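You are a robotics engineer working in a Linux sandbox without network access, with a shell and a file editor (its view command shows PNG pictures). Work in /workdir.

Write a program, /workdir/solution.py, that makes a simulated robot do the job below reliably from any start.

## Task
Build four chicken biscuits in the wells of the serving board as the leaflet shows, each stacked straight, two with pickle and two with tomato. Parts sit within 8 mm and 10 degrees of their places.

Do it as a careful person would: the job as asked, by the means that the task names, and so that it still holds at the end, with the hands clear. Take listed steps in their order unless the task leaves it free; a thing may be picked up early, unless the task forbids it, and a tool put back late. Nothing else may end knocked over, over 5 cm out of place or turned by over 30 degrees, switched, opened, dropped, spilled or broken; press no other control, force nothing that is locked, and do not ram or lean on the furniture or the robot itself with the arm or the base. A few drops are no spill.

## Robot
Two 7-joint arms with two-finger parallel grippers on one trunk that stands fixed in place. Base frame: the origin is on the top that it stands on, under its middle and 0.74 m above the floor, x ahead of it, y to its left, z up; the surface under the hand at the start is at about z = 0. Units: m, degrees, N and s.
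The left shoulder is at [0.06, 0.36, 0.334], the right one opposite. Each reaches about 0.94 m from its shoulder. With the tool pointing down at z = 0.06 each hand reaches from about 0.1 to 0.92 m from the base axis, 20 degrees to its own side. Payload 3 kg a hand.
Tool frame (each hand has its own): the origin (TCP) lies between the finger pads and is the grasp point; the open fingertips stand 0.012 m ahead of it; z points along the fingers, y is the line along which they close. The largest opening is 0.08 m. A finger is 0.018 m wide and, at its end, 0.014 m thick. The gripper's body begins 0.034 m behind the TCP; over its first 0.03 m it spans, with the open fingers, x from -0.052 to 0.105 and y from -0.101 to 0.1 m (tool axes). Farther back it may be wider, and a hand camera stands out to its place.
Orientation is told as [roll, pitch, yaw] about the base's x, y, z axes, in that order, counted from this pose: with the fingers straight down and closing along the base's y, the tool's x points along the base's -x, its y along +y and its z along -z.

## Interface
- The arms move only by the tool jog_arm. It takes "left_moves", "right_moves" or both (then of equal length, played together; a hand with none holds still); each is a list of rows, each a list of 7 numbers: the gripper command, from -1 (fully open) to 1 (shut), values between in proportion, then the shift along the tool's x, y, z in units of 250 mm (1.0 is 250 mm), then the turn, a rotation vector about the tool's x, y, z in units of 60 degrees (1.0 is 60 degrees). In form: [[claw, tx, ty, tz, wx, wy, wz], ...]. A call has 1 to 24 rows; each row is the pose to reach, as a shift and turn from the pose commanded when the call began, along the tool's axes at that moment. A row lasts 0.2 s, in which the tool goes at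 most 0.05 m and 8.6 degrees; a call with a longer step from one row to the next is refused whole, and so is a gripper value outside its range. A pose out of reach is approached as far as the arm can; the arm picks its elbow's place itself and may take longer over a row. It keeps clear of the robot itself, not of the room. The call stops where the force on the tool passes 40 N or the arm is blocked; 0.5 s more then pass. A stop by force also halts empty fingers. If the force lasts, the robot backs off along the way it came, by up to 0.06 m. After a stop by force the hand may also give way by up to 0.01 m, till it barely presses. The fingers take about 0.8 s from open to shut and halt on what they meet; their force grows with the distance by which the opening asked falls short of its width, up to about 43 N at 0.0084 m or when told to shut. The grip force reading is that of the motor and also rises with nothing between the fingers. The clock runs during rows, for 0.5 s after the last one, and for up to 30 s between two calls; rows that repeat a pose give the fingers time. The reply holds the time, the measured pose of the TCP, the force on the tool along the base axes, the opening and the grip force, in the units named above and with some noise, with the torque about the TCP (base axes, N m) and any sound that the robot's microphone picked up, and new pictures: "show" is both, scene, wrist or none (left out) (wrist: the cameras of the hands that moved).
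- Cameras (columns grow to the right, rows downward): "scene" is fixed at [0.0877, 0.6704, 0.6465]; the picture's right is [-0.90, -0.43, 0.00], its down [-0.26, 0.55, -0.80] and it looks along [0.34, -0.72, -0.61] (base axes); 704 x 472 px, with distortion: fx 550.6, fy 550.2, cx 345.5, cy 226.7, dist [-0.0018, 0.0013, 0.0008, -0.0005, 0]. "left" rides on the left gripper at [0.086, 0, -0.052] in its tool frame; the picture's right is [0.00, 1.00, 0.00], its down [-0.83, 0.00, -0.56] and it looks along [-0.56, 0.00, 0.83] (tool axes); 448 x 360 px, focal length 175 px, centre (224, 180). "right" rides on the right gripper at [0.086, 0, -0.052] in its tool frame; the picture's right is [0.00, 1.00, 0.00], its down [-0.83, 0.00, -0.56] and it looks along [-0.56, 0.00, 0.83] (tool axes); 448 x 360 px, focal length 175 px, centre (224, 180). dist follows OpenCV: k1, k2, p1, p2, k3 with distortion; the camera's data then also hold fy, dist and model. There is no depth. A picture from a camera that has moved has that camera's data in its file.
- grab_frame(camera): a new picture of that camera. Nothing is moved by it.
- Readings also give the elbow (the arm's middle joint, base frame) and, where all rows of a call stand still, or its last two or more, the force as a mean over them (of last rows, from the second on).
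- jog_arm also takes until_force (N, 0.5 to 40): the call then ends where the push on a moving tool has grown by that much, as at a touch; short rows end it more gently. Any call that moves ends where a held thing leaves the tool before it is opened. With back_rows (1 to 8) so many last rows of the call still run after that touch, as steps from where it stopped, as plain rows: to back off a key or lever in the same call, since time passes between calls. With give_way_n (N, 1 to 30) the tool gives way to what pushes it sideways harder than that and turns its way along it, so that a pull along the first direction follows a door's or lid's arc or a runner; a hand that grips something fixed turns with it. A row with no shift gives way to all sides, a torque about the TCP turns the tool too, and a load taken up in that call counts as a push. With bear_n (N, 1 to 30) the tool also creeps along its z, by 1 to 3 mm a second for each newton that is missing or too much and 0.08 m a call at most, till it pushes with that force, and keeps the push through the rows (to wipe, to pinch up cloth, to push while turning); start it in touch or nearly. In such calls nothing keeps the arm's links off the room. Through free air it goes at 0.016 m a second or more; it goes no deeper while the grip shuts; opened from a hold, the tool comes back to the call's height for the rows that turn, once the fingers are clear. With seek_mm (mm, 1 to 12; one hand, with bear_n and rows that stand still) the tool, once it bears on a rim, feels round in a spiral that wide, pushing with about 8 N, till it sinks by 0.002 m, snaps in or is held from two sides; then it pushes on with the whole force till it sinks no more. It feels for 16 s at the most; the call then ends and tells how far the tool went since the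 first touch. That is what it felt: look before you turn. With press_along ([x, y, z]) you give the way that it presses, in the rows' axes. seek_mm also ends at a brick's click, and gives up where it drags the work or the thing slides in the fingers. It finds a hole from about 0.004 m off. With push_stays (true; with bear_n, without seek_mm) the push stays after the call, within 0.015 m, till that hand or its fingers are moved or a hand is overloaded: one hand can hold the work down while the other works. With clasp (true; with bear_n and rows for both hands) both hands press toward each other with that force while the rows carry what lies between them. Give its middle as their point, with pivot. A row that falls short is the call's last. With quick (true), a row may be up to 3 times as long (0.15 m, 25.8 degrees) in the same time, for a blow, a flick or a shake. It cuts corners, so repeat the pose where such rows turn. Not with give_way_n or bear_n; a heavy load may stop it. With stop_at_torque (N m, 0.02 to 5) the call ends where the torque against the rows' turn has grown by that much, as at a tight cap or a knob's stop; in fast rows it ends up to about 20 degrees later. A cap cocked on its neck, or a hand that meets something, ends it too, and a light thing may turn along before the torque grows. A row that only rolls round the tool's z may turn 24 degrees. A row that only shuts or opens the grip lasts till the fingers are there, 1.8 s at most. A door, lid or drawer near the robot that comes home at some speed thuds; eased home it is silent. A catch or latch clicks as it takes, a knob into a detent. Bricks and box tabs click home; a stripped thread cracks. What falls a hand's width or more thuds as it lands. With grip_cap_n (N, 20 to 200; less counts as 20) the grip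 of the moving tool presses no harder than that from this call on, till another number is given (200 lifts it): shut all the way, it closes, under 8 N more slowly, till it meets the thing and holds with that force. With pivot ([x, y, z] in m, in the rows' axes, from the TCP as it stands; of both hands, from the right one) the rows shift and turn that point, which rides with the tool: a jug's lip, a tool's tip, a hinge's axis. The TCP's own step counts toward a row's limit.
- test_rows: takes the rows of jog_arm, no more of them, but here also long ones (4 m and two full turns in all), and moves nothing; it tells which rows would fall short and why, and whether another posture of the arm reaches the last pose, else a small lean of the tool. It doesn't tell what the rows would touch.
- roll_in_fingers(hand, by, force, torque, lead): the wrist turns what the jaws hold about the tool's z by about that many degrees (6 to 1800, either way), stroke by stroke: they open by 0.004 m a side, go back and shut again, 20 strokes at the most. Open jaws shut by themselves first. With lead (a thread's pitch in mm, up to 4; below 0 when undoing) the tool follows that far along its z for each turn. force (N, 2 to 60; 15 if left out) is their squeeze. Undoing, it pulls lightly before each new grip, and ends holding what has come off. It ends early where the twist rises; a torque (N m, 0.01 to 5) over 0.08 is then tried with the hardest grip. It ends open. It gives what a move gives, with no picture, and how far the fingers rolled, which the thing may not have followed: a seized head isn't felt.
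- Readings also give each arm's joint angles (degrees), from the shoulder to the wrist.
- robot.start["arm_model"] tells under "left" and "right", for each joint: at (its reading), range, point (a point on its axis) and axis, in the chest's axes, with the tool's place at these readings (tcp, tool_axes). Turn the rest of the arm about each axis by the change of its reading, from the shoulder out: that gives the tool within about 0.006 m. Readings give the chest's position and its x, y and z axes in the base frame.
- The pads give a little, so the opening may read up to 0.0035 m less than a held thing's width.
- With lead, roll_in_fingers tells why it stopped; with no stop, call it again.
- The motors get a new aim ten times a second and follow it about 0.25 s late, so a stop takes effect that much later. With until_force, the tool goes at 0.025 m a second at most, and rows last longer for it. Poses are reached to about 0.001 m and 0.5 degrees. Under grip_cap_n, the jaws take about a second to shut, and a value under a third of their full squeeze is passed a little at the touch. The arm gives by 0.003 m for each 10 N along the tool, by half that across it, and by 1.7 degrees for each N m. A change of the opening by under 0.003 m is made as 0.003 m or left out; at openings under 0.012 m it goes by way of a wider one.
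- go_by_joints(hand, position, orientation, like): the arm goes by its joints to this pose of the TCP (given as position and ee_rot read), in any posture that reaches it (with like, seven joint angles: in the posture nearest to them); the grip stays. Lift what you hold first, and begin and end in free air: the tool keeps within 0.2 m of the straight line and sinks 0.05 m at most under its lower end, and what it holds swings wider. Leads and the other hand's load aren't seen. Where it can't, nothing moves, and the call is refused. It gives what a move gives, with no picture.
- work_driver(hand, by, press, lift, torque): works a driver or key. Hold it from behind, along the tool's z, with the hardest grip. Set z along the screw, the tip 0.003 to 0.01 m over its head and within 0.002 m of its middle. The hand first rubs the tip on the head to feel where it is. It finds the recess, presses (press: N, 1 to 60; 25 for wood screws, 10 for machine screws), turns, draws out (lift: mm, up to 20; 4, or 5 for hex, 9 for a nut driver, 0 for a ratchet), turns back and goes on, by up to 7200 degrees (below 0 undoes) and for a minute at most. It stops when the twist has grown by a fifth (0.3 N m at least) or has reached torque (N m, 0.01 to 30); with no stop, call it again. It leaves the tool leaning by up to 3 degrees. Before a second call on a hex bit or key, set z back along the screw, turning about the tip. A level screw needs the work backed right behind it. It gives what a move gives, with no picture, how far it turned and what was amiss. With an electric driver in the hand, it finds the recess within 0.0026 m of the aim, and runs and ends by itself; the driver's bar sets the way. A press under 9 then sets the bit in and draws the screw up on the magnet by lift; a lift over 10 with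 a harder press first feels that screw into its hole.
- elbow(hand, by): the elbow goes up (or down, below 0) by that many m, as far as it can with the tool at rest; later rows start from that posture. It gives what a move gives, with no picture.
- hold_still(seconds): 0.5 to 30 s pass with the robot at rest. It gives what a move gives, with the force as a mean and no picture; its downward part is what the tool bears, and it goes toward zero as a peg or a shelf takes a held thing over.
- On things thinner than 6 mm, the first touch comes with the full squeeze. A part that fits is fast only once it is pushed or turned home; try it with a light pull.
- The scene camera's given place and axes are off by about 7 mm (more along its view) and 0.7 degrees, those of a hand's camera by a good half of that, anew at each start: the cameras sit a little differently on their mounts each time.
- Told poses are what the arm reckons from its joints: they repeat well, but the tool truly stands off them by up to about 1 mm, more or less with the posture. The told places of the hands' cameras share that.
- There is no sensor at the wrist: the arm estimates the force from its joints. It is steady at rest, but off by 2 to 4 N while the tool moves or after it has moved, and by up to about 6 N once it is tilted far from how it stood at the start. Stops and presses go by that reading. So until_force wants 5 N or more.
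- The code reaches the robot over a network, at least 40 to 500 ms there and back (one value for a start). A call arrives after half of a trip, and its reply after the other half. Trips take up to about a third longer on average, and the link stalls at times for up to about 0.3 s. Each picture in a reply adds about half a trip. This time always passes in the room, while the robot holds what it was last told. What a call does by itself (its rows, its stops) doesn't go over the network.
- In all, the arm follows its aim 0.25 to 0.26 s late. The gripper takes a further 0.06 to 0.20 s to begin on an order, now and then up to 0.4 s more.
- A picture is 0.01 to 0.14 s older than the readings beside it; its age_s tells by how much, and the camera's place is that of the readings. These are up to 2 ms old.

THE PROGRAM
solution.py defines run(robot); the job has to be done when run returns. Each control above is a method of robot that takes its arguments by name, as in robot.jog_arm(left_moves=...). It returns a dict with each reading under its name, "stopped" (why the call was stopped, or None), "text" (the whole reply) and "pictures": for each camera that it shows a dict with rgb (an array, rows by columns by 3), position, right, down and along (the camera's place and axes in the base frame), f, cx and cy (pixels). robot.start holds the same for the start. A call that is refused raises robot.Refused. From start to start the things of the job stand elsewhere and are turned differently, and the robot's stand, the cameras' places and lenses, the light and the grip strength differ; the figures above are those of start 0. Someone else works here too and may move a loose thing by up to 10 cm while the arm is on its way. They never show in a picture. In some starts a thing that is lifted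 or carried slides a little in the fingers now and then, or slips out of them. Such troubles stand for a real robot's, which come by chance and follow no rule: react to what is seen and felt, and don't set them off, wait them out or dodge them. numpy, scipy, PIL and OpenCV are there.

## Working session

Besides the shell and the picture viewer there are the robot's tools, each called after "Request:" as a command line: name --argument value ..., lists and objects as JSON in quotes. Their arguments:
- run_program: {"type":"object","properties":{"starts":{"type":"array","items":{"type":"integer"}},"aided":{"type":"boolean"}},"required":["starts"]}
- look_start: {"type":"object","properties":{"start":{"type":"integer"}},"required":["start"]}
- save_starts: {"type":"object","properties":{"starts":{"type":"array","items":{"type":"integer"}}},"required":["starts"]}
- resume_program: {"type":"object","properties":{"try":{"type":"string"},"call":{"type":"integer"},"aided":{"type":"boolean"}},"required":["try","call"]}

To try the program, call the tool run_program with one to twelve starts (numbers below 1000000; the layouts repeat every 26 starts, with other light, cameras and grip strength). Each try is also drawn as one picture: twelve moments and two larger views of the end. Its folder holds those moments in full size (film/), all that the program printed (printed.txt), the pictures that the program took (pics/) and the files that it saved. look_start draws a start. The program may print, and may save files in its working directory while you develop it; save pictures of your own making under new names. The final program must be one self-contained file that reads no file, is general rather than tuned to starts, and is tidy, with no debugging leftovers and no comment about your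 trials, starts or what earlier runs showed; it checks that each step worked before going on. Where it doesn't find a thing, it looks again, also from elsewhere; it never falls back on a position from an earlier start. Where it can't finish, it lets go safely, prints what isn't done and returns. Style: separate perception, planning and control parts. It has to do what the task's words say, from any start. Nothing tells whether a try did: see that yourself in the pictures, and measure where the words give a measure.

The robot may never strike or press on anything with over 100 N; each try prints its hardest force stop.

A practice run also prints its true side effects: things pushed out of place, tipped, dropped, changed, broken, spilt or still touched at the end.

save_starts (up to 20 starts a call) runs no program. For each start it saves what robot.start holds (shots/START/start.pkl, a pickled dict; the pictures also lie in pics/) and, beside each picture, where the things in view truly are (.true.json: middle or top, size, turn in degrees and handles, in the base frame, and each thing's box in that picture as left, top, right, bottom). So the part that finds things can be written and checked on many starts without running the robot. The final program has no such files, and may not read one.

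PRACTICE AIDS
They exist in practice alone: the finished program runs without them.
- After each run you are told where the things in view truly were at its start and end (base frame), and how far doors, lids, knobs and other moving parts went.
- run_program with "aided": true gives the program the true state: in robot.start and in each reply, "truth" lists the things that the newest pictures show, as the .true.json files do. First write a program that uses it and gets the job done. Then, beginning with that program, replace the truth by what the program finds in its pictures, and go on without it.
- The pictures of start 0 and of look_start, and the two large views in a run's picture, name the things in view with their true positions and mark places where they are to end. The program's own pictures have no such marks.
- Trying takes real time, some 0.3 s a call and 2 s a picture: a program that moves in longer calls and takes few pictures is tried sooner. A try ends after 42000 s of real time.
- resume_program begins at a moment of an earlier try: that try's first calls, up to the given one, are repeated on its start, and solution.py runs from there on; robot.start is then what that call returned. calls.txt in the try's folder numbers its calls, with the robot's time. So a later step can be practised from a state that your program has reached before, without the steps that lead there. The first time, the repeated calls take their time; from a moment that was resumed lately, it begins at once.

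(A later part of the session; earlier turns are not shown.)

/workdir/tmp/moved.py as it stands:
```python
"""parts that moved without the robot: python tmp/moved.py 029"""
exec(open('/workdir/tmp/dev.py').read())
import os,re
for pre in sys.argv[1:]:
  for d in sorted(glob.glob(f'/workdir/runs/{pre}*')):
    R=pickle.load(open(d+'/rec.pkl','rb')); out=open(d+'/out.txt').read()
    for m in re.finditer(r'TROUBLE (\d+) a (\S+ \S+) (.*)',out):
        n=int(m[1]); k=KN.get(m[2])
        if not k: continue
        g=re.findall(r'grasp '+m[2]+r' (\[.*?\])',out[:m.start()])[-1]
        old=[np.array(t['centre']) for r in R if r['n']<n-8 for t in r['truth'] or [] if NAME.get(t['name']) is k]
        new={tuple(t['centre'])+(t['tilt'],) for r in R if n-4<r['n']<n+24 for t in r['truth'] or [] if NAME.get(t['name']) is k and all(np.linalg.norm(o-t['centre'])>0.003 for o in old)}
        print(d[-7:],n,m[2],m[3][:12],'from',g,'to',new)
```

Request:
run_program --starts '[11,13,14,15,16,17,18,19,20,21,22,23]' --aided true

```text
start 11: the program ran to its end; ended at 755 s after 486 calls; force stops 0; side effects: none; picture: runs/030_start11/film.png
truly, at the start (base frame, m): serving board middle [0.331, 0.057, 0.009], turned -89.0 degrees; biscuit base middle [0.181, 0.31, 0.012], turned -97.0 degrees; fried chicken round middle [0.213, -0.133, 0.013], turned -61.0 degrees; pickle slice middle [0.209, -0.233, 0.008], turned -30.0 degrees; biscuit crown middle [0.193, 0.409, 0.015], turned -4.0 degrees; biscuit base middle [0.251, 0.302, 0.012], turned -30.0 degrees; fried chicken round middle [0.282, -0.136, 0.013], turned 6.0 degrees; tomato slice middle [0.279, -0.236, 0.008], turned 37.0 degrees; biscuit crown middle [0.262, 0.401, 0.015], turned 63.0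 degrees; biscuit base middle [0.32, 0.294, 0.012], turned 37.0 degrees; fried chicken round middle [0.352, -0.139, 0.013], turned 73.0 degrees; tomato slice middle [0.349, -0.239, 0.008], turned 104.0 degrees; biscuit crown middle [0.332, 0.393, 0.015], turned 130.0 degrees; biscuit base middle [0.39, 0.286, 0.012], turned 104.0 degrees; fried chicken round middle [0.422, -0.142, 0.013], turned 140.0 degrees; pickle slice middle [0.418, -0.241, 0.008], turned 171.0 degrees
truly, at the end (base frame, m): serving board middle [0.331, 0.057, 0.009], turned -89.0 degrees; biscuit base middle [0.248, 0.106, 0.022], turned 115.0 degrees; fried chicken round middle [0.249, 0.006, 0.038], turned 82.0 degrees; pickle slice middle [0.347, 0.008, 0.051], turned 120.0 degrees; biscuit crown middle [0.246, 0.107, 0.066], turned 97.0 degrees; biscuit base middle [0.348, 0.106, 0.022], turned -163.0 degrees; fried chicken round middle [0.348, 0.007, 0.038], turned -34.0 degrees; tomato slice middle [0.246, 0.007, 0.051], turned -173.0 degrees; biscuit crown middle [0.347, 0.107, 0.066], turned -148.0 degrees; biscuit base middle [0.25, 0.005, 0.022], turned -99.0 degrees; fried chicken round middle [0.247, 0.105, 0.038], turned 33.0 degrees; tomato slice middle [0.345, 0.107, 0.051], turned 64.0 degrees; biscuit crown middle [0.247, 0.007, 0.066], turned -86.0 degrees; biscuit base middle [0.35, 0.007, 0.022], turned 84.0 degrees; fried chicken round middle [0.346, 0.108, 0.038], turned 140.0 degrees; pickle slice middle [0.245, 0.106, 0.051], turned 161.0 degrees

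start 13: the program ran to its end; ended at 616 s after 443 calls; force stops 0; side effects: none; picture: runs/030_start13/film.png
truly, at the start (base frame, m): serving board middle [0.352, 0.063, 0.009], turned -85.0 degrees; biscuit base middle [0.188, 0.254, 0.012], turned -92.0 degrees; fried chicken round middle [0.23, -0.134, 0.013], turned -63.0 degrees; pickle slice middle [0.223, -0.234, 0.008], turned -32.0 degrees; biscuit crown middle [0.191, 0.354, 0.015], turned 1.0 degrees; biscuit base middle [0.258, 0.252, 0.012], turned -25.0 degrees; fried chicken round middle [0.299, -0.139, 0.013], turned 4.0 degrees; tomato slice middle [0.293, -0.238, 0.008], turned 35.0 degrees; biscuit crown middle [0.261, 0.352, 0.015], turned 68.0 degrees; biscuit base middle [0.328, 0.25, 0.012], turned 42.0 degrees; fried chicken round middle [0.369, -0.143, 0.013], turned 71.0 degrees; tomato slice middle [0.363, -0.243, 0.008], turned 102.0 degrees; biscuit crown middle [0.331, 0.35, 0.015], turned 135.0 degrees; biscuit base middle [0.398, 0.248, 0.012], turned 109.0 degrees; fried chicken round middle [0.439, -0.148, 0.013], turned 138.0 degrees; pickle slice middle [0.433, -0.247, 0.008], turned 169.0 degrees
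truly, at the end (base frame, m): serving board middle [0.352, 0.063, 0.009], turned -85.0 degrees; biscuit base middle [0.262, 0.106, 0.022], turned 118.0 degrees; fried chicken round middle [0.273, 0.006, 0.038], turned 84.0 degrees; biscuit crown middle [0.264, 0.104, 0.066], turned -136.0 degrees; biscuit base middle [0.364, 0.113, 0.022], turned -167.0 degrees; fried chicken round middle [0.373, 0.015, 0.038], turned -35.0 degrees; tomato slice middle [0.271, 0.005, 0.051], turned 157.0 degrees; biscuit crown middle [0.362, 0.113, 0.066], turned -69.0 degrees; biscuit base middle [0.273, 0.006, 0.022], turned -95.0 degrees; fried chicken round middle [0.264, 0.106, 0.038], turned 32.0 degrees; tomato slice middle [0.363, 0.113, 0.051], turned 162.0 degrees; biscuit crown middle [0.273, 0.005, 0.066], turned -2.0 degrees; biscuit base middle [0.373, 0.014, 0.022], turned 79.0 degrees; fried chicken round middle [0.364, 0.114, 0.038], turned 138.0 degrees; pickle slice middle [0.263, 0.105, 0.051], turned 169.0 degrees; biscuit crown middle [0.372, 0.014, 0.066], turned 172.0 degrees

start 14: the program ran to its end; ended at 537 s after 405 calls; force stops 0; side effects: none; picture: runs/030_start14/film.png
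truly, at the start (base frame, m): serving board middle [0.316, -0.037, 0.009], turned -89.0 degrees; fried chicken round middle [0.227, -0.236, 0.013], turned -56.0 degrees; pickle slice middle [0.233, -0.336, 0.008], turned -25.0 degrees; biscuit base middle [0.278, 0.191, 0.012], turned -27.0 degrees; fried chicken round middle [0.297, -0.232, 0.013], turned 11.0 degrees; tomato slice middle [0.303, -0.332, 0.008], turned 42.0 degrees; biscuit crown middle [0.285, 0.291, 0.015], turned 66.0 degrees; biscuit base middle [0.348, 0.186, 0.012], turned 40.0 degrees; fried chicken round middle [0.367, -0.228, 0.013], turned 78.0 degrees; tomato slice middle [0.373, -0.328, 0.008], turned 109.0 degrees; biscuit crown middle [0.355, 0.286, 0.015], turned 133.0 degrees; biscuit base middle [0.418, 0.182, 0.012], turned 107.0 degrees; fried chicken round middle [0.437, -0.224, 0.013], turned 145.0 degrees; pickle slice middle [0.443, -0.323, 0.008], turned 176.0 degrees; biscuit crown middle [0.424, 0.282, 0.015], turned -160.0 degrees; corn cob middle [0.417, -0.464, 0.038], turned 110.0 degrees
truly, at the end (base frame, m): serving board middle [0.316, -0.037, 0.009], turned -89.0 degrees; biscuit base middle [0.23, 0.011, 0.022], turned 124.0 degrees; fried chicken round middle [0.232, -0.089, 0.038], turned 88.0 degrees; pickle slice middle [0.331, -0.087, 0.051], turned 107.0 degrees; biscuit crown middle [0.23, 0.01, 0.066], turned -148.0 degrees; biscuit base middle [0.329, 0.012, 0.022], turned -26.0 degrees; fried chicken round middle [0.332, -0.088, 0.038], turned 143.0 degrees; tomato slice middle [0.232, -0.09, 0.051], turned 166.0 degrees; biscuit crown middle [0.33, 0.013, 0.066], turned -67.0 degrees; biscuit base middle [0.231, -0.09, 0.022], turned 10.0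 degrees; fried chicken round middle [0.229, 0.01, 0.038], turned 119.0 degrees; tomato slice middle [0.33, 0.013, 0.051], turned 130.0 degrees; biscuit crown middle [0.231, -0.09, 0.066], turned -2.0 degrees; biscuit base middle [0.33, -0.088, 0.022], turned 87.0 degrees; fried chicken round middle [0.328, 0.012, 0.038], turned 146.0 degrees; pickle slice middle [0.23, 0.011, 0.051], turned 177.0 degrees

start 15: the program ran to its end; ended at 675 s after 569 calls; force stops 0; side effects: none; picture: runs/030_start15/film.png
truly, at the start (base frame, m): serving board middle [0.299, 0.04, 0.009], turned -86.0 degrees; biscuit base middle [0.217, 0.23, 0.012], turned -83.0 degrees; fried chicken round middle [0.227, -0.15, 0.013], turned -58.0 degrees; pickle slice middle [0.228, -0.25, 0.008], turned -27.0 degrees; biscuit crown middle [0.206, 0.33, 0.015], turned 10.0 degrees; biscuit base middle [0.287, 0.238, 0.012], turned -16.0 degrees; fried chicken round middle [0.297, -0.149, 0.013], turned 9.0 degrees; tomato slice middle [0.298, -0.249, 0.008], turned 40.0 degrees; biscuit crown middle [0.275, 0.338, 0.015], turned 77.0 degrees; biscuit base middle [0.356, 0.246, 0.012], turned 51.0 degrees; fried chicken round middle [0.367, -0.148, 0.013], turned 76.0 degrees; tomato slice middle [0.368, -0.248, 0.008], turned 107.0 degrees; biscuit crown middle [0.345, 0.346, 0.015], turned 144.0 degrees; biscuit base middle [0.426, 0.254, 0.012], turned 118.0 degrees; fried chicken round middle [0.437, -0.147, 0.013], turned 143.0 degrees; pickle slice middle [0.438, -0.247, 0.008], turned 174.0 degrees
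truly, at the end (base frame, m): serving board middle [0.299, 0.04, 0.009], turned -86.0 degrees; biscuit base middle [0.211, 0.083, 0.022], turned 123.0 degrees; fried chicken round middle [0.219, -0.017, 0.038], turned 80.0 degrees; pickle slice middle [0.318, -0.009, 0.051], turned 179.0 degrees; biscuit crown middle [0.211, 0.083, 0.066], turned -148.0 degrees; biscuit base middle [0.311, 0.091, 0.022], turned 169.0 degrees; fried chicken round middle [0.316, -0.009, 0.038], turned 58.0 degrees; tomato slice middle [0.219, -0.016, 0.051], turned 154.0 degrees; biscuit crown middle [0.311, 0.091, 0.066], turned -67.0 degrees; biscuit base middle [0.22, -0.017, 0.022], turned 81.0 degrees; fried chicken round middle [0.211, 0.083, 0.038], turned 26.0 degrees; tomato slice middle [0.311, 0.091, 0.051], turned 76.0 degrees; biscuit crown middle [0.218, -0.018, 0.066], turned -4.0 degrees; biscuit base middle [0.319, -0.009, 0.022], turned 137.0 degrees; fried chicken round middle [0.31, 0.091, 0.038], turned 143.0 degrees; pickle slice middle [0.211, 0.083, 0.051], turned 173.0 degrees

start 16: the program ran to its end; ended at 561 s after 389 calls; force stops 0; side effects: none; picture: runs/030_start16/film.png
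truly, at the start (base frame, m): serving board middle [0.268, 0.045, 0.009], turned -90.0 degrees; biscuit base middle [0.194, 0.285, 0.012], turned -103.0 degrees; fried chicken round middle [0.226, -0.127, 0.013], turned -62.0 degrees; pickle slice middle [0.221, -0.227, 0.008], turned -31.0 degrees; biscuit crown middle [0.216, 0.383, 0.015], turned -10.0 degrees; biscuit base middle [0.262, 0.269, 0.012], turned -36.0 degrees; fried chicken round middle [0.296, -0.13, 0.013], turned 5.0 degrees; tomato slice middle [0.291, -0.23, 0.008], turned 36.0 degrees; biscuit crown middle [0.284, 0.367, 0.015], turned 57.0 degrees; biscuit base middle [0.33, 0.254, 0.012], turned 31.0 degrees; fried chicken round middle [0.366, -0.133, 0.013], turned 72.0 degrees; tomato slice middle [0.361, -0.233, 0.008], turned 103.0 degrees; biscuit crown middle [0.353, 0.351, 0.015], turned 124.0 degrees; biscuit base middle [0.398, 0.238, 0.012], turned 98.0 degrees; fried chicken round middle [0.436, -0.136, 0.013], turned 139.0 degrees; pickle slice middle [0.431, -0.236, 0.008], turned 170.0 degrees
truly, at the end (base frame, m): serving board middle [0.268, 0.045, 0.009], turned -90.0 degrees; biscuit base middle [0.183, 0.096, 0.022], turned -14.0 degrees; fried chicken round middle [0.184, -0.005, 0.038], turned 128.0 degrees; biscuit crown middle [0.183, 0.096, 0.066], turned 62.0 degrees; biscuit base middle [0.285, 0.095, 0.022], turned -162.0 degrees; fried chicken round middle [0.284, -0.005, 0.038], turned -35.0 degrees; biscuit crown middle [0.283, 0.095, 0.066], turned -145.0 degrees; biscuit base middle [0.184, -0.006, 0.022], turned -142.0 degrees; fried chicken round middle [0.183, 0.096, 0.038], turned 78.0 degrees; tomato slice middle [0.283, 0.095, 0.051], turned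 73.0 degrees; biscuit crown middle [0.183, -0.004, 0.066], turned -130.0 degrees; biscuit base middle [0.284, -0.006, 0.022], turned 79.0 degrees; fried chicken round middle [0.283, 0.095, 0.038], turned 139.0 degrees; biscuit crown middle [0.283, -0.005, 0.066], turned 171.0 degrees; corn cob middle [0.417, -0.364, 0.038], turned 110.0 degrees; corn cob middle [0.417, -0.432, 0.038], turned 150.0 degrees

start 17: the program ran to its end; ended at 523 s after 411 calls; force stops 0; side effects: none; picture: runs/030_start17/film.png
truly, at the start (base frame, m): serving board middle [0.213, 0.062, 0.009], turned -88.0 degrees; biscuit base middle [0.24, 0.286, 0.012], turned -91.0 degrees; fried chicken round middle [0.219, -0.15, 0.013], turned -53.0 degrees; pickle slice middle [0.23, -0.249, 0.008], turned -22.0 degrees; biscuit crown middle [0.242, 0.386, 0.015], turned 2.0 degrees; biscuit base middle [0.31, 0.284, 0.012], turned -24.0 degrees; fried chicken round middle [0.289, -0.142, 0.013], turned 14.0 degrees; tomato slice middle [0.3, -0.242, 0.008], turned 45.0 degrees; biscuit crown middle [0.312, 0.384, 0.015], turned 69.0 degrees; biscuit base middle [0.38, 0.283, 0.012], turned 43.0 degrees; fried chicken round middle [0.358, -0.135, 0.013], turned 81.0 degrees; tomato slice middle [0.369, -0.234, 0.008], turned 112.0 degrees; biscuit crown middle [0.382, 0.383, 0.015], turned 136.0 degrees; biscuit base middle [0.45, 0.282, 0.012], turned 110.0 degrees; fried chicken round middle [0.428, -0.127, 0.013], turned 148.0 degrees; pickle slice middle [0.439, -0.226, 0.008], turned 179.0 degrees
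truly, at the end (base frame, m): serving board middle [0.213, 0.062, 0.009], turned -88.0 degrees; biscuit base middle [0.125, 0.109, 0.022], turned 32.0 degrees; fried chicken round middle [0.132, 0.01, 0.038], turned 130.0 degrees; pickle slice middle [0.231, 0.012, 0.051], turned 105.0 degrees; biscuit crown middle [0.126, 0.108, 0.066], turned 74.0 degrees; biscuit base middle [0.226, 0.112, 0.022], turned -167.0 degrees; fried chicken round middle [0.231, 0.014, 0.038], turned 44.0 degrees; tomato slice middle [0.131, 0.008, 0.051], turned -146.0 degrees; biscuit crown middle [0.226, 0.112, 0.066], turned -156.0 degrees; biscuit base middle [0.13, 0.009, 0.022], turned 38.0 degrees; fried chicken round middle [0.128, 0.11, 0.038], turned 156.0 degrees; tomato slice middle [0.226, 0.112, 0.051], turned 132.0 degrees; biscuit crown middle [0.232, 0.012, 0.066], turned 96.0 degrees; biscuit base middle [0.229, 0.012, 0.022], turned 110.0 degrees; fried chicken round middle [0.227, 0.113, 0.038], turned 169.0 degrees; pickle slice middle [0.126, 0.108, 0.051], turned -136.0 degrees

start 18: the program ran to its end; ended at 556 s after 393 calls; force stops 0; side effects: none; picture: runs/030_start18/film.png
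truly, at the start (base frame, m): serving board middle [0.345, 0.063, 0.009], turned -90.0 degrees; biscuit base middle [0.209, 0.288, 0.012], turned -90.0 degrees; fried chicken round middle [0.213, -0.131, 0.013], turned -62.0 degrees; pickle slice middle [0.208, -0.23, 0.008], turned -31.0 degrees; biscuit crown middle [0.21, 0.388, 0.015], turned 3.0 degrees; biscuit base middle [0.279, 0.287, 0.012], turned -23.0 degrees; fried chicken round middle [0.283, -0.134, 0.013], turned 5.0 degrees; tomato slice middle [0.278, -0.234, 0.008], turned 36.0 degrees; biscuit crown middle [0.28, 0.387, 0.015], turned 70.0 degrees; biscuit base middle [0.349, 0.287, 0.012], turned 44.0 degrees; fried chicken round middle [0.353, -0.137, 0.013], turned 72.0 degrees; tomato slice middle [0.348, -0.237, 0.008], turned 103.0 degrees; biscuit crown middle [0.35, 0.387, 0.015], turned 137.0 degrees; biscuit base middle [0.419, 0.286, 0.012], turned 111.0 degrees; fried chicken round middle [0.423, -0.141, 0.013], turned 139.0 degrees; pickle slice middle [0.418, -0.24, 0.008], turned 170.0 degrees
truly, at the end (base frame, m): serving board middle [0.345, 0.063, 0.009], turned -90.0 degrees; biscuit base middle [0.258, 0.113, 0.022], turned 115.0 degrees; fried chicken round middle [0.261, 0.013, 0.038], turned 82.0 degrees; biscuit crown middle [0.259, 0.113, 0.066], turned -178.0 degrees; biscuit base middle [0.361, 0.113, 0.022], turned -166.0 degrees; fried chicken round middle [0.361, 0.014, 0.038], turned -35.0 degrees; biscuit crown middle [0.36, 0.114, 0.066], turned -147.0 degrees; biscuit base middle [0.261, 0.013, 0.022], turned -102.0 degrees; fried chicken round middle [0.26, 0.112, 0.038], turned 33.0 degrees; biscuit crown middle [0.26, 0.013, 0.066], turned -79.0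 degrees; biscuit base middle [0.361, 0.013, 0.022], turned 111.0 degrees; fried chicken round middle [0.36, 0.114, 0.038], turned 120.0 degrees; biscuit crown middle [0.36, 0.014, 0.066], turned -149.0 degrees; corn cob middle [0.417, -0.364, 0.038], turned 110.0 degrees; corn cob middle [0.417, -0.432, 0.038], turned 150.0 degrees; corn cob middle [0.335, -0.364, 0.038], turned 30.0 degrees

start 19: the program ran to its end; ended at 628 s after 431 calls; force stops 0; side effects: none; picture: runs/030_start19/film.png
truly, at the start (base frame, m): serving board middle [0.27, 0.014, 0.009], turned -87.0 degrees; biscuit base middle [0.212, 0.272, 0.012], turned -103.0 degrees; fried chicken round middle [0.213, -0.199, 0.013], turned -57.0 degrees; pickle slice middle [0.217, -0.298, 0.008], turned -26.0 degrees; biscuit crown middle [0.234, 0.369, 0.015], turned -10.0 degrees; biscuit base middle [0.28, 0.256, 0.012], turned -36.0 degrees; fried chicken round middle [0.282, -0.196, 0.013], turned 10.0 degrees; tomato slice middle [0.287, -0.296, 0.008], turned 41.0 degrees; biscuit crown middle [0.302, 0.354, 0.015], turned 57.0 degrees; biscuit base middle [0.348, 0.241, 0.012], turned 31.0 degrees; fried chicken round middle [0.352, -0.193, 0.013], turned 77.0 degrees; tomato slice middle [0.357, -0.293, 0.008], turned 108.0 degrees; biscuit crown middle [0.37, 0.338, 0.015], turned 124.0 degrees; biscuit base middle [0.416, 0.225, 0.012], turned 98.0 degrees; fried chicken round middle [0.422, -0.19, 0.013], turned 144.0 degrees; pickle slice middle [0.426, -0.29, 0.008], turned 175.0 degrees
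truly, at the end (base frame, m): serving board middle [0.27, 0.014, 0.009], turned -87.0 degrees; biscuit base middle [0.182, 0.061, 0.022], turned 72.0 degrees; fried chicken round middle [0.187, -0.042, 0.038], turned 124.0 degrees; biscuit crown middle [0.183, 0.06, 0.066], turned 113.0 degrees; biscuit base middle [0.283, 0.066, 0.022], turned -161.0 degrees; fried chicken round middle [0.288, -0.035, 0.038], turned 144.0 degrees; tomato slice middle [0.189, -0.04, 0.051], turned -160.0 degrees; biscuit crown middle [0.283, 0.065, 0.066], turned -151.0 degrees; biscuit base middle [0.188, -0.04, 0.022], turned -44.0 degrees; fried chicken round middle [0.182, 0.06, 0.038], turned 163.0 degrees; biscuit crown middle [0.188, -0.04, 0.066], turned 49.0 degrees; biscuit base middle [0.289, -0.034, 0.022], turned 78.0 degrees; fried chicken round middle [0.28, 0.066, 0.038], turned 165.0 degrees; biscuit crown middle [0.286, -0.035, 0.066], turned -179.0 degrees; corn cob middle [0.417, -0.414, 0.038], turned 110.0 degrees; corn cob middle [0.335, -0.414, 0.038], turned 30.0 degrees

start 20: the program ran to its end; ended at 578 s after 447 calls; force stops 0; side effects: none; picture: runs/030_start20/film.png
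truly, at the start (base frame, m): serving board middle [0.34, 0.01, 0.009], turned -90.0 degrees; biscuit base middle [0.2, 0.225, 0.012], turned -97.0 degrees; fried chicken round middle [0.23, -0.173, 0.013], turned -58.0 degrees; pickle slice middle [0.232, -0.273, 0.008], turned -27.0 degrees; biscuit crown middle [0.212, 0.324, 0.015], turned -4.0 degrees; biscuit base middle [0.269, 0.216, 0.012], turned -30.0 degrees; fried chicken round middle [0.3, -0.172, 0.013], turned 9.0 degrees; tomato slice middle [0.302, -0.272, 0.008], turned 40.0 degrees; biscuit crown middle [0.281, 0.315, 0.015], turned 63.0 degrees; biscuit base middle [0.339, 0.208, 0.012], turned 37.0 degrees; fried chicken round middle [0.37, -0.171, 0.013], turned 76.0 degrees; tomato slice middle [0.372, -0.271, 0.008], turned 107.0 degrees; biscuit crown middle [0.351, 0.307, 0.015], turned 130.0 degrees; biscuit base middle [0.408, 0.199, 0.012], turned 104.0 degrees; fried chicken round middle [0.44, -0.169, 0.013], turned 143.0 degrees; pickle slice middle [0.442, -0.269, 0.008], turned 174.0 degrees
truly, at the end (base frame, m): serving board middle [0.34, 0.01, 0.009], turned -90.0 degrees; biscuit base middle [0.254, 0.061, 0.022], turned 121.0 degrees; fried chicken round middle [0.257, -0.04, 0.038], turned 85.0 degrees; biscuit crown middle [0.253, 0.06, 0.066], turned -138.0 degrees; biscuit base middle [0.356, 0.06, 0.022], turned -166.0 degrees; fried chicken round middle [0.356, -0.041, 0.038], turned 58.0 degrees; tomato slice middle [0.256, -0.04, 0.051], turned -161.0 degrees; biscuit crown middle [0.355, 0.06, 0.066], turned -76.0 degrees; biscuit base middle [0.255, -0.04, 0.022], turned 7.0 degrees; fried chicken round middle [0.257, 0.06, 0.038], turned 117.0 degrees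; biscuit crown middle [0.255, -0.04, 0.066], turned -9.0 degrees; biscuit base middle [0.355, -0.039, 0.022], turned 84.0 degrees; fried chicken round middle [0.355, 0.06, 0.038], turned 142.0 degrees; biscuit crown middle [0.354, -0.039, 0.066], turned 177.0 degrees; corn cob middle [0.417, -0.414, 0.038], turned 110.0 degrees; corn cob middle [0.335, -0.414, 0.038], turned 30.0 degrees

start 21: the program ran to its end; ended at 544 s after 428 calls; force stops 0; side effects: none; picture: runs/030_start21/film.png
truly, at the start (base frame, m): serving board middle [0.307, 0.057, 0.009], turned -91.0 degrees; biscuit base middle [0.196, 0.288, 0.012], turned -102.0 degrees; fried chicken round middle [0.226, -0.141, 0.013], turned -60.0 degrees; pickle slice middle [0.225, -0.241, 0.008], turned -29.0 degrees; biscuit crown middle [0.216, 0.386, 0.015], turned -9.0 degrees; biscuit base middle [0.264, 0.274, 0.012], turned -35.0 degrees; fried chicken round middle [0.296, -0.142, 0.013], turned 7.0 degrees; tomato slice middle [0.295, -0.242, 0.008], turned 38.0 degrees; biscuit crown middle [0.285, 0.372, 0.015], turned 58.0 degrees; biscuit base middle [0.333, 0.259, 0.012], turned 32.0 degrees; fried chicken round middle [0.366, -0.143, 0.013], turned 74.0 degrees; tomato slice middle [0.365, -0.243, 0.008], turned 105.0 degrees; biscuit crown middle [0.353, 0.357, 0.015], turned 125.0 degrees; biscuit base middle [0.401, 0.245, 0.012], turned 99.0 degrees; fried chicken round middle [0.436, -0.145, 0.013], turned 141.0 degrees; pickle slice middle [0.434, -0.245, 0.008], turned 172.0 degrees
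truly, at the end (base frame, m): serving board middle [0.307, 0.057, 0.009], turned -91.0 degrees; biscuit base middle [0.224, 0.109, 0.022], turned 76.0 degrees; fried chicken round middle [0.221, 0.008, 0.038], turned 87.0 degrees; biscuit crown middle [0.224, 0.109, 0.066], turned 152.0 degrees; biscuit base middle [0.324, 0.106, 0.022], turned -162.0 degrees; fried chicken round middle [0.32, 0.006, 0.038], turned -33.0 degrees; biscuit crown middle [0.323, 0.107, 0.066], turned -145.0 degrees; biscuit base middle [0.222, 0.009, 0.022], turned -98.0 degrees; fried chicken round middle [0.221, 0.107, 0.038], turned 34.0 degrees; biscuit crown middle [0.221, 0.009, 0.066], turned -84.0 degrees; biscuit base middle [0.321, 0.006, 0.022], turned 79.0 degrees; fried chicken round middle [0.323, 0.105, 0.038], turned 141.0 degrees; biscuit crown middle [0.321, 0.006, 0.066], turned 172.0 degrees; corn cob middle [0.417, -0.364, 0.038], turned 110.0 degrees; corn cob middle [0.417, -0.432, 0.038], turned 150.0 degrees; corn cob middle [0.335, -0.364, 0.038], turned 30.0 degrees

start 22: the program ran to its end; ended at 713 s after 459 calls; force stops 0; side effects: none; picture: runs/030_start22/film.png
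truly, at the start (base frame, m): serving board middle [0.366, -0.033, 0.009], turned -92.0 degrees; biscuit base middle [0.188, 0.153, 0.012], turned -81.0 degrees; fried chicken round middle [0.192, -0.243, 0.013], turned -53.0 degrees; pickle slice middle [0.204, -0.342, 0.008], turned -22.0 degrees; biscuit crown middle [0.172, 0.251, 0.015], turned 12.0 degrees; biscuit base middle [0.257, 0.163, 0.012], turned -14.0 degrees; fried chicken round middle [0.262, -0.235, 0.013], turned 14.0 degrees; tomato slice middle [0.273, -0.334, 0.008], turned 45.0 degrees; biscuit crown middle [0.242, 0.262, 0.015], turned 79.0 degrees; biscuit base middle [0.326, 0.174, 0.012], turned 53.0 degrees; fried chicken round middle [0.332, -0.227, 0.013], turned 81.0 degrees; tomato slice middle [0.343, -0.327, 0.008], turned 112.0 degrees; biscuit crown middle [0.311, 0.272, 0.015], turned 146.0 degrees; biscuit base middle [0.395, 0.184, 0.012], turned 120.0 degrees; fried chicken round middle [0.401, -0.22, 0.013], turned 148.0 degrees; pickle slice middle [0.412, -0.319, 0.008], turned 179.0 degrees
truly, at the end (base frame, m): serving board middle [0.366, -0.033, 0.009], turned -92.0 degrees; biscuit base middle [0.281, 0.019, 0.022], turned 117.0 degrees; fried chicken round middle [0.28, -0.08, 0.038], turned 86.0 degrees; pickle slice middle [0.378, -0.085, 0.051], turned 171.0 degrees; biscuit crown middle [0.282, 0.019, 0.066], turned -145.0 degrees; biscuit base middle [0.383, 0.015, 0.022], turned -149.0 degrees; fried chicken round middle [0.378, -0.084, 0.038], turned 143.0 degrees; tomato slice middle [0.278, -0.08, 0.051], turned -171.0 degrees; biscuit crown middle [0.381, 0.016, 0.066], turned -73.0 degrees; biscuit base middle [0.279, -0.08, 0.022], turned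 83.0 degrees; fried chicken round middle [0.282, 0.019, 0.038], turned -145.0 degrees; biscuit crown middle [0.276, -0.08, 0.066], turned 0.0 degrees; biscuit base middle [0.377, -0.084, 0.022], turned 139.0 degrees; fried chicken round middle [0.381, 0.015, 0.038], turned 168.0 degrees; biscuit crown middle [0.377, -0.084, 0.066], turned -128.0 degrees; corn cob middle [0.417, -0.464, 0.038], turned 110.0 degrees

start 23: the program ran to its end; ended at 581 s after 411 calls; force stops 0; side effects: none; picture: runs/030_start23/film.png
truly, at the start (base frame, m): serving board middle [0.34, -0.04, 0.009], turned -90.0 degrees; biscuit base middle [0.236, 0.158, 0.012], turned -68.0 degrees; fried chicken round middle [0.216, -0.219, 0.013], turned -63.0 degrees; pickle slice middle [0.21, -0.319, 0.008], turned -32.0 degrees; biscuit crown middle [0.198, 0.251, 0.015], turned 25.0 degrees; biscuit base middle [0.301, 0.184, 0.012], turned -1.0 degrees; fried chicken round middle [0.286, -0.223, 0.013], turned 4.0 degrees; tomato slice middle [0.28, -0.323, 0.008], turned 35.0 degrees; biscuit crown middle [0.263, 0.277, 0.015], turned 92.0 degrees; biscuit base middle [0.366, 0.21, 0.012], turned 66.0 degrees; fried chicken round middle [0.356, -0.228, 0.013], turned 71.0 degrees; tomato slice middle [0.35, -0.328, 0.008], turned 102.0 degrees; biscuit crown middle [0.328, 0.303, 0.015], turned 159.0 degrees; biscuit base middle [0.43, 0.236, 0.012], turned 133.0 degrees; fried chicken round middle [0.426, -0.232, 0.013], turned 138.0 degrees; pickle slice middle [0.419, -0.332, 0.008], turned 169.0 degrees
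truly, at the end (base frame, m): serving board middle [0.34, -0.04, 0.009], turned -90.0 degrees; biscuit base middle [0.254, 0.009, 0.022], turned 121.0 degrees; fried chicken round middle [0.256, -0.09, 0.038], turned 85.0 degrees; pickle slice middle [0.354, -0.09, 0.051], turned 133.0 degrees; biscuit crown middle [0.254, 0.009, 0.066], turned -146.0 degrees; biscuit base middle [0.355, 0.01, 0.022], turned -145.0 degrees; fried chicken round middle [0.355, -0.091, 0.038], turned 143.0 degrees; tomato slice middle [0.255, -0.09, 0.051], turned -174.0 degrees; biscuit crown middle [0.354, 0.01, 0.066], turned -66.0 degrees; biscuit base middle [0.255, -0.09, 0.022], turned 85.0 degrees; fried chicken round middle [0.254, 0.009, 0.038], turned 31.0 degrees; biscuit crown middle [0.254, -0.09, 0.066], turned -9.0 degrees; biscuit base middle [0.354, -0.09, 0.022], turned 144.0 degrees; fried chicken round middle [0.355, 0.009, 0.038], turned 118.0 degrees; biscuit crown middle [0.353, -0.09, 0.066], turned -134.0 degrees; corn cob middle [0.417, -0.464, 0.038], turned 110.0 degrees
```

```bash
cd /workdir && python tmp/res.py 030 | cut -c1-200; grep -h ^END runs/030*/out.txt | sort | uniq -c; python tmp/moved.py 030
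```

```text
030_start11 t 749 placed 15 max 3.2 tilt 0 placings 18 board err 2.1 slid ['127: base x-4 z0 t0', '374:crown x-3 z1 t0', '396:crown x-3 z0 t0', '434:crown x-3 z0 t0']
      TROUBLE 320 a biscuit crown is not where it should be.
030_start13 t 611 placed 15 max 1.8 tilt 0 placings 16 board err 1.0 slid []
030_start14 t 533 placed 15 max 2.5 tilt 0 placings 16 board err 1.3 slid []
      TROUBLE 69 a biscuit base is not where it should be.
030_start15 t 672 placed 15 max 2.6 tilt 0 placings 16 board err 1.3 slid ['165: base x3 z-4 t23', '199: base x-1 z-0 t6']
      !! call 85  _jog<move<travel<hover_over<place t 114.2  4 : the held thing left the tool [] [0.3498, 0.133, 0.0983] [0.4, -0.3, 0.7] 0.0
      TROUBLE 87 a biscuit base slipped out of the fingers.
      TROUBLE 112 a biscuit base slipped out of the fingers.
      TROUBLE 137 a biscuit base slipped out of the fingers.
      TROUBLE 165 a biscuit base slipped out of the fingers.
      !! call 266  _jog<move<pick<bring<build t 314.3  5 : the held thing left the tool [] [0.3675, -0.1482, 0.0557] [0.4, -1.0, -1.2] 0.0
      TROUBLE 267 a chicken round slipped out of the fingers.
030_start16 t 557 placed 15 max 2.0 tilt 0 placings 16 board err 0.4 slid ['108: base x-5 z1 t1']
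      !! call 109  _jog<move<set_down<place<~place t 171.7 None [('left hand ', 'row 3 (row 3: joint 4 at its end (1 is at the shoulder); short by 0.006 m and 0.0 degrees)')] [
030_start17 t 520 placed 15 max 2.4 tilt 0 placings 17 board err 1.3 slid ['376:crown x0 z4 t0']
      !! call 162  _jog<move<pick<bring<build t 212.7  4 : the held thing left the tool [] [0.2892, -0.1424, 0.0557] [0.7, -2.2, 0.0] 2.5
      !! call 165  _jog<move<travel<hover_over<place t 214.3  5 : the held thing left the tool [] [0.2775, -0.0896, 0.0882] [-0.2, -1.0, 1.8] 2.9
      !! call 168  _jog<move<set_down<place<~place t 217.3  5 : the held thing left the tool [] [0.2307, 0.0132, 0.0591] [-0.7, 0.3, 1.1] 2.3
      !! call 338  _jog<move<pick<bring<build t 442.0  4 : the held thing left the tool [] [0.3126, 0.3841, 0.0579] [-0.3, 1.3, -2.4] 2.3
      !! call 340  _jog<move<set_folded<place<~place t 445.0  12 : the held thing left the tool [] [0.3268, 0.2641, 0.1072] [0.1, 0.6, -1.6] 2.6
      !! call 345  _jog<move<travel<hover_over<place t 452.1  3 : the held thing left the tool [] [0.3192, 0.1654, 0.1294] [0.4, 1.7, -0.2] 2.8
      !! call 346  _jog<move<travel<hover_over<place t 453.1  3 : the held thing left the tool [] [0.2617, 0.1211, 0.1199] [-0.8, 2.3, -0.8] 2.7
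030_start18 t 552 placed 15 max 2.0 tilt 0 placings 16 board err 1.1 slid ['381:crown x-4 z-0 t0']
      !! call 304  _jog<move<travel<hover_over<place t 425.6  10 : the held thing left the tool [] [0.3983, 0.1632, 0.1094] [-0.1, 0.8, 0.1] 2.7
030_start19 t 623 placed 15 max 2.7 tilt 0 placings 16 board err 0.2 slid ['325:slice x-5 z-0 t0']
      TROUBLE 191 a chicken round is not where it should be.
030_start20 t 574 placed 15 max 2.0 tilt 0 placings 16 board err 0.2 slid ['435:crown x-5 z-1 t1']
      !! call 360  _jog<move<pick<bring<build t 463.7 None [('left hand ', "row 5 (row 5: the arm would meet the robot's body; short by 0.004 m and 2.0 degrees)")] [0.2116, 0.3
      !! call 361  _jog<move<pick<bring<build t 464.5 None [('left hand ', "row 1 (row 1: the arm would meet the robot's body; short by 0.003 m and 2.0 degrees)")] [0.2116, 0.3
      !! call 362  _jog<move<pick<bring<build t 465.3 None [('left hand ', "row 1 (row 1: the arm would meet the robot's body; short by 0.003 m and 2.0 degrees)")] [0.2116, 0.3
      TROUBLE 362 the left hand did not reach its goal.
      !! call 398  _jog<move<pick<bring<build t 514.4  5 : the held thing left the tool [] [0.2273, 0.319, 0.0586] [-1.3, 0.4, 0.2] 0.0
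      TROUBLE 399 a biscuit crown slipped out of the fingers.
030_start21 t 540 placed 15 max 2.4 tilt 0 placings 16 board err 1.2 slid ['117: base x-4 z1 t0']
030_start22 t 708 placed 15 max 3.3 tilt 0 placings 16 board err 0.9 slid ['439:crown x-3 z-0 t0']
      !! call 150  _jog<move<pick<bring<build t 239.5  1 : the held thing left the tool [] [0.3308, -0.2267, 0.0304] [0.7, 0.2, -1.2] 1.9
      TROUBLE 373 a biscuit crown is not where it should be.
030_start23 t 576 placed 15 max 1.4 tilt 0 placings 16 board err 0.3 slid ['289:slice x-4 z-1 t0']
     12 END All four chicken biscuits are built.
start11 320 biscuit crown is not where from [0.3995, 0.3825, 0.004] to set()
start14 69 biscuit base is not where from [0.2779, 0.1909, 0.004] to {(0.231, -0.09, 0.022, 0)}
start15 87 biscuit base slipped out  from [0.2866, 0.2385, 0.004] to {(0.364, 0.163, 0.017, 23)}
start15 112 biscuit base slipped out  from [0.3632, 0.1608, 0.0066] to {(0.363, 0.164, 0.052, 23)}
start15 137 biscuit base slipped out  from [0.3625, 0.162, 0.0063] to set()
start15 165 biscuit base slipped out  from [0.362, 0.1618, 0.0065] to {(0.32, 0.084, 0.024, 6), (0.326, 0.09, 0.07, 23)}
start15 267 chicken round slipped out  from [0.3676, -0.1483, 0.004] to set()
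start19 191 chicken round is not where from [0.2141, -0.1978, 0.004] to set()
start20 399 biscuit crown slipped out  from [0.2121, 0.3238, 0.004] to set()
start22 373 biscuit crown is not where from [0.3109, 0.2725, 0.004] to {(0.276, -0.08, 0.066, 0)}
```

View /workdir/runs/030_start18/film.png

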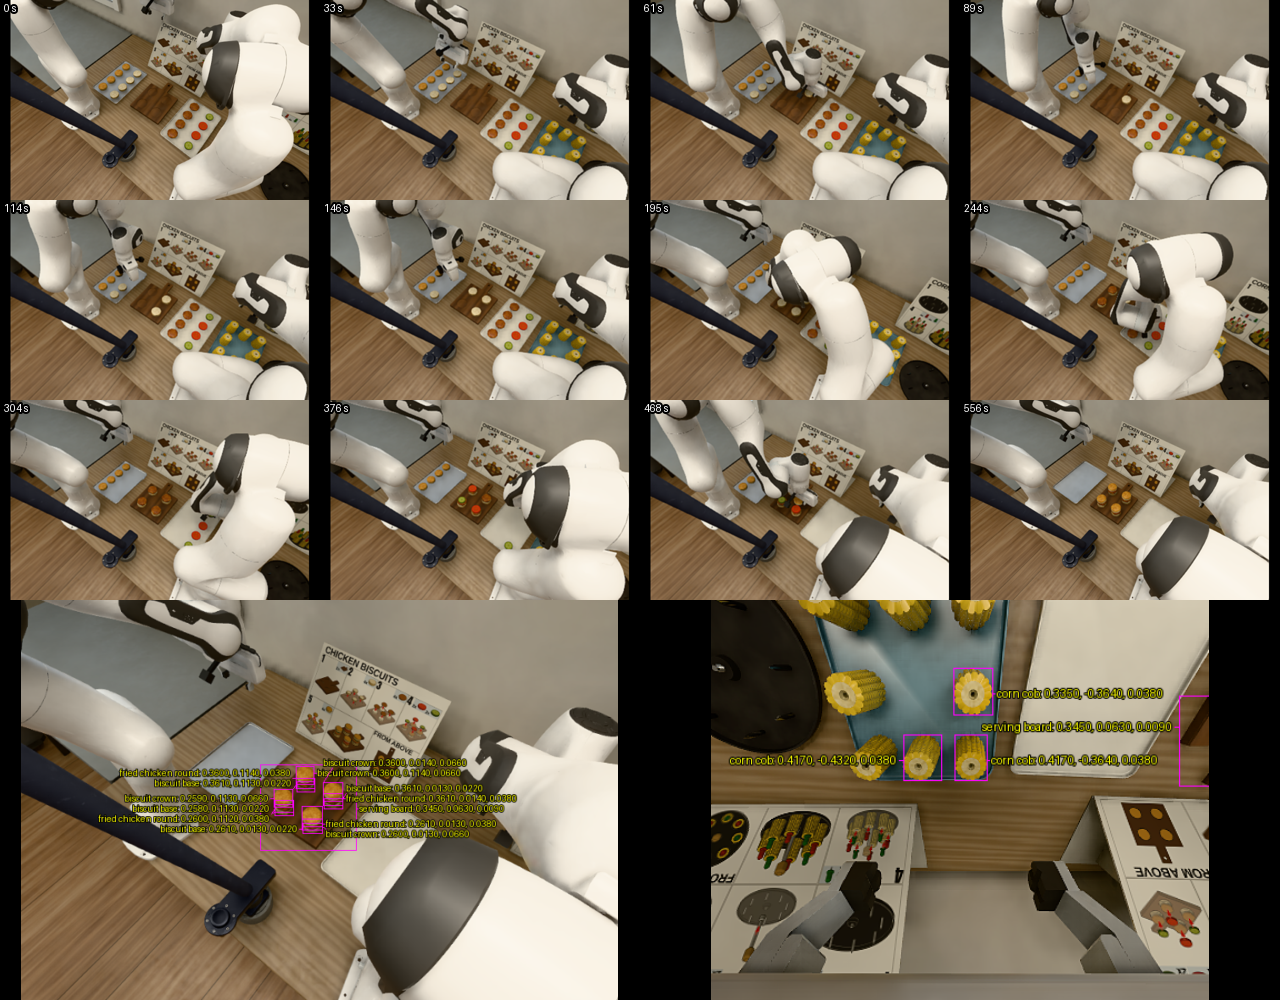

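```bash
cd /workdir && awk '/^ +7[0-9] /{p=1} /^ +215 /{p=0} p' runs/030_start15/out.txt | grep -vE "look_from<|board|stacks" | cut -c1-215 | head -60; echo; awk '/^ +34[0-9] /{p=1} /^ +41[0-9] /{p=0} p' runs/030_start20/out.txt | grep -vE "look_from<|board|stacks" | cut -c1-235 | head -30
```

```text
    79 check_hold<pick t 105 l [0.2877, 0.2381, 0.057] w 0.0525 F 4.1 uit base [0.287, 0.239, 0.044] rel [-1.1, -0.4, 21.0] tilt 0 55.8/0.1 52.7/0.1 61.7/0.1 54.8/0.0 52.5/1.7 61.5/0.1 53.5/0.0 52.5/3.8
      held ([2.0, -0.0, 17.0], 'q 0.78 face 0.43')
  !! call 80 go_by_joints REFUSED it found no way there; nothing moved
  !! call 80 go_by_joints REFUSED it found no way there; nothing moved
  !! call 85 jog_arm _jog<move<travel<hover_over<place t 114.2 stopped in row 4 (left hand): the held thing left the tool [] [0.3498, 0.133, 0.0983] [0.4, -0.3, 0.7] 0.0
    87 check_hold<place t 116 l [0.3352, 0.0912, 0.0759] w 0.0505 F 0.1 uit base [0.364, 0.163, 0.017] rel [-28.8, 71.7, 67.0] tilt 23 
      held None
TROUBLE 87 a biscuit base slipped out of the fingers.
  loose [('uit base', [0.217, 0.231, 0.004]), ('it crown', [0.276, 0.338, 0.004]), ('it crown', [0.206, 0.33, 0.004]), ('it crown', [0.414, 0.354, 0.004]), ('it crown', [0.345, 0.345, 0.004]), ('uit base', [0.363, 0
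  grasp biscuit base [0.3632, 0.1608, 0.0066] r 0.363 off 0 yaw 80 lean 0/0 fold 0 cost 0.89
    106 look_for<pick t 137 l [0.3621, 0.1605, 0.0592] w 0.0615 F 0.2 uit base [0.364, 0.163, 0.017] rel [-2.9, -1.5, 50.2] tilt 23 
    112 check_hold<pick t 143 l [0.3624, 0.1573, 0.0592] w 0.0535 F 1.6 uit base [0.363, 0.164, 0.052] rel [-6.7, 0.5, 15.2] tilt 23 55.5/0.2 53.5/2.1
      held None
TROUBLE 112 a biscuit base slipped out of the fingers.
  loose [('uit base', [0.217, 0.231, 0.004]), ('it crown', [0.276, 0.338, 0.004]), ('it crown', [0.206, 0.33, 0.004]), ('it crown', [0.414, 0.354, 0.004]), ('it crown', [0.345, 0.346, 0.004]), ('uit base', [0.363, 0
  grasp biscuit base [0.3625, 0.162, 0.0063] r 0.362 off 0 yaw -80 lean 0/0 fold 0 cost 1.14
    131 look_for<pick t 166 l [0.3632, 0.1625, 0.0588] w 0.0615 F 0.1 uit base [0.363, 0.164, 0.017] rel [1.6, -0.0, 49.8] tilt 23 
    137 check_hold<pick t 172 l [0.363, 0.1622, 0.0592] w 0.0537 F 3.0 uit base [0.363, 0.164, 0.053] rel [1.8, 0.3, 14.2] tilt 23 55.5/0.1 53.7/2.6
      held None
TROUBLE 137 a biscuit base slipped out of the fingers.
  loose [('uit base', [0.217, 0.231, 0.004]), ('it crown', [0.276, 0.338, 0.004]), ('it crown', [0.206, 0.33, 0.004]), ('it crown', [0.345, 0.346, 0.004]), ('it crown', [0.414, 0.354, 0.004]), ('uit base', [0.362, 0
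  grasp biscuit base [0.362, 0.1618, 0.0065] r 0.361 off 0 yaw 10 lean 0/0 fold 0 cost 2.56
    156 look_for<pick t 194 l [0.3612, 0.1617, 0.0598] w 0.0617 F 0.0 uit base [0.363, 0.164, 0.017] rel [-2.4, 2.1, 50.8] tilt 23 
    162 check_hold<pick t 200 l [0.3657, 0.1643, 0.0593] w 0.054 F 2.5 uit base [0.363, 0.163, 0.053] rel [2.8, -0.8, 14.3] tilt 24 55.8/0.1 54.0/1.8
      held ([-6.1, 0.0, 17.0], 'q 0.51 face 0.79')
    165 check_hold<place t 202 l [0.329, 0.0899, 0.0755] w 0.054 F 2.1 uit base [0.326, 0.09, 0.07] rel [3.0, -0.0, 13.5] tilt 23 
      held None
TROUBLE 165 a biscuit base slipped out of the fingers.
  loose [('it crown', [0.276, 0.338, 0.004]), ('uit base', [0.217, 0.231, 0.004]), ('it crown', [0.206, 0.33, 0.004]), ('it crown', [0.414, 0.354, 0.004]), ('it crown', [0.345, 0.346, 0.004]), ('uit base', [0.319, 0
  grasp biscuit base [0.3194, 0.0844, 0.017] r 0.378 off 0 yaw 0 lean 0/0 fold 0 cost 0.00
    184 look_for<pick t 222 l [0.3194, 0.0848, 0.0701] w 0.062 F 0.1 uit base [0.32, 0.084, 0.024] rel [-0.2, -0.9, 54.1] tilt 6 
    196 check_hold<pick t 235 l [0.3192, 0.0846, 0.0701] w 0.0527 F 3.9 uit base [0.32, 0.084, 0.061] rel [-0.9, -0.7, 17.1] tilt 5 56.0/0.0 53.2/0.7 62.2/0.0 55.3/0.0 53.0/1.7 62.0/0.0 54.0/0.1 52.7/3.5
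      held ([0.3, 0.0, 17.0], 'q 0.76 face 0.58')
    199 check_hold<place t 236 l [0.3349, 0.0907, 0.0759] w 0.0527 F 4.0 uit base [0.336, 0.091, 0.067] rel [-1.1, 0.4, 16.9] tilt 6 
      held ([0.3, -0.0, 17.0], 'q 0.72 face 0.59')
    205 look_for<place t 242 l [0.3358, 0.0905, 0.0765] w 0.0617 F 0.2 uit base [0.311, 0.091, 0.022] rel [24.8, 0.6, 62.5] tilt 0 
      placed 0 [0.3111, 0.0913, 0.014] off 0.7
  grasp biscuit base [0.2169, 0.2305, 0.004] r 0.203 off 0 yaw 160 lean 0/-3 fold 1 cost 1.05
    211 look_for<pick t 251 l [0.2172, 0.2301, 0.0569] w 0.0617 F 0.0 uit base [0.217, 0.23, 0.012] rel [2.5, 0.3, 52.8] tilt 0 
    220 check_hold<pick t 261 l [0.2272, 0.2226, 0.0568] w 0.0532 F 3.8 uit base [0.227, 0.223, 0.048] rel [0.6, -0.3, 16.8] tilt 3 55.8/0.1 53.5/1.7 62.5/0.1 54.5/0.0 53.2/4.2
      held ([0.1, 0.0, 17.0], 'q 0.86 face 0.42')
  !! call 221 go_by_joints REFUSED it found no way there; nothing moved
  !! call 221 go_by_joints REFUSED it found no way there; nothing moved
    227 check_hold<place t 271 l [0.2351, 0.0826, 0.0765] w 0.0525 F 2.5 uit base [0.235, 0.083, 0.067] rel [-0.1, 0.3, 17.5] tilt 0 
      held ([1.1, -0.0, 17.0], 'q 0.87 face 0.78')
    233 look_for<place t 278 l [0.2351, 0.0838, 0.0756] w 0.0615 F 0.1 uit base [0.211, 0.083, 0.022] rel [24.2, -0.6, 61.6] tilt 0 
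      placed 2 [0.2109, 0.0834, 0.014] off 0.1
  grasp chicken round [0.4348, -0.15, 0.004] r 0.430 off 0 yaw 0 lean 0/0 fold 0 cost 0.70
    240 look_for<pick t 286 r [0.4341, -0.1499, 0.0564] w 0.063 F 0.0 en round [0.437, -0.147, 0.013] rel [-2.8, 2.8, 51.9] tilt 0 
    246 check_hold<pick t 293 r [0.4375, -0.1478, 0.0561] w 0.0537 F 1.3 en round [0.437, -0.148, 0.049] rel [0.5, -0.2, 15.6] tilt 0 56.0/0.1 53.7/2.2
      held ([-0.9, 0.0, 16.0], 'q 0.76 face 0.95')
    249 check_hold<place t 296 r [0.3352, 0.0913, 0.0906] w 0.0537 F 1.5 en round [0.334, 0.091, 0.083] rel [1.2, -0.3, 16.1] tilt 0 
      held ([-0.3, 0.0, 16.0], 'q 0.84 face 0.91')
    255 look_for<place t 302 r [0.3356, 0.091, 0.0912] w 0.0628 F 0.1 en round [0.31, 0.091, 0.039] rel [25.6, 0.0, 60.7] tilt 0 
      placed 0 [0.3085, 0.0911, 0.03] off 2.1
  grasp chicken round [0.3676, -0.1483, 0.004] r 0.373 off 0 yaw -40 lean 0/0 fold 0 cost 0.48
    258 look_for<pick t 305 r [0.3674, -0.1484, 0.0563] w 0.0628 F 0.0 en round [0.367, -0.148, 0.013] rel [0.6, -0.0, 51.8] tilt 0 
  !! call 266 jog_arm _jog<move<pick<bring<build t 314.3 stopped in row 5 (right hand): the held thing left the tool [] [0.3675, -0.1482, 0.0557] [0.4, -1.0, -1.2] 0.0
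    267 check_hold<pick t 314 r [0.3675, -0.1482, 0.0557] w 0.0522 F 0.0 en round [0.368, -0.148, 0.013] rel [-0.4, 0.3, 51.2] tilt 0 56.8/0.2 54.2/1.0 63.3/0.1 55.3/0.0 53.5/2.2
      held None

    341 check_hold<pick t 436 l [0.2814, 0.3145, 0.0584] w 0.053 F 2.8 it crown [0.281, 0.315, 0.051] rel [-0.6, -0.1, 18.4] tilt 0 55.8/0.1 53.0/0.7 61.9/0.2 55.1/0.1 53.0/2.5
      held ([-1.7, 0.0, 18.0], 'q 0.96 face 0.62')
    346 check_hold<place t 444 l [0.3796, 0.06, 0.1179] w 0.053 F 2.6 it crown [0.38, 0.06, 0.111] rel [-0.5, 0.0, 17.9] tilt 0 
      held ([-1.8, -0.0, 18.0], 'q 0.88 face 0.85')
    352 look_for<place t 451 l [0.3806, 0.0605, 0.118] w 0.0619 F 0.1 it crown [0.355, 0.06, 0.066] rel [25.7, -0.3, 63.0] tilt 0 
      placed 0 [0.3566, 0.0599, 0.055] off 1.8
  grasp biscuit crown [0.2134, 0.3223, 0.004] r 0.158 off 0 yaw 146 lean 0/-16 fold 1 cost 0.33
    358 look_for<pick t 461 l [0.2133, 0.3227, 0.0579] w 0.0619 F 0.1 it crown [0.212, 0.324, 0.015] rel [12.7, -0.4, 52.4] tilt 0 
  !! call 360 jog_arm _jog<move<pick<bring<build t 463.7 None [('left hand out of reach, approached as far as the arm can', "row 5 (row 5: the arm would meet the robot's body; short by 0.004 m and 2.0 degrees)")] [0.2116, 0.3233, 0.025
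  !! call 361 jog_arm _jog<move<pick<bring<build t 464.5 None [('left hand out of reach, approached as far as the arm can', "row 1 (row 1: the arm would meet the robot's body; short by 0.003 m and 2.0 degrees)")] [0.2116, 0.3232, 0.025
  !! call 362 jog_arm _jog<move<pick<bring<build t 465.3 None [('left hand out of reach, approached as far as the arm can', "row 1 (row 1: the arm would meet the robot's body; short by 0.003 m and 2.0 degrees)")] [0.2116, 0.3233, 0.025
TROUBLE 362 the left hand did not reach its goal.
  loose [('it crown', [0.212, 0.324, 0.004])]
  grasp biscuit crown [0.2121, 0.3238, 0.004] r 0.156 off 5 yaw 167 lean 0/-15 fold 1 cost 1.28
    387 look_for<pick t 501 l [0.2165, 0.3223, 0.058] w 0.0619 F 0.0 it crown [0.212, 0.324, 0.015] rel [9.1, -0.9, 53.4] tilt 0 
  !! call 398 jog_arm _jog<move<pick<bring<build t 514.4 stopped in row 5 (left hand): the held thing left the tool [] [0.2273, 0.319, 0.0586] [-1.3, 0.4, 0.2] 0.0
    399 check_hold<pick t 514 l [0.2273, 0.319, 0.0586] w 0.0507 F 0.0 it crown [0.212, 0.323, 0.015] rel [-1.6, -0.5, 56.8] tilt 0 55.8/0.1 53.0/0.1 61.9/0.1 54.7/0.1 52.4/1.7 61.5/0.1 53.4/0.0 52.4/5.2
      held None
TROUBLE 399 a biscuit crown slipped out of the fingers.
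```

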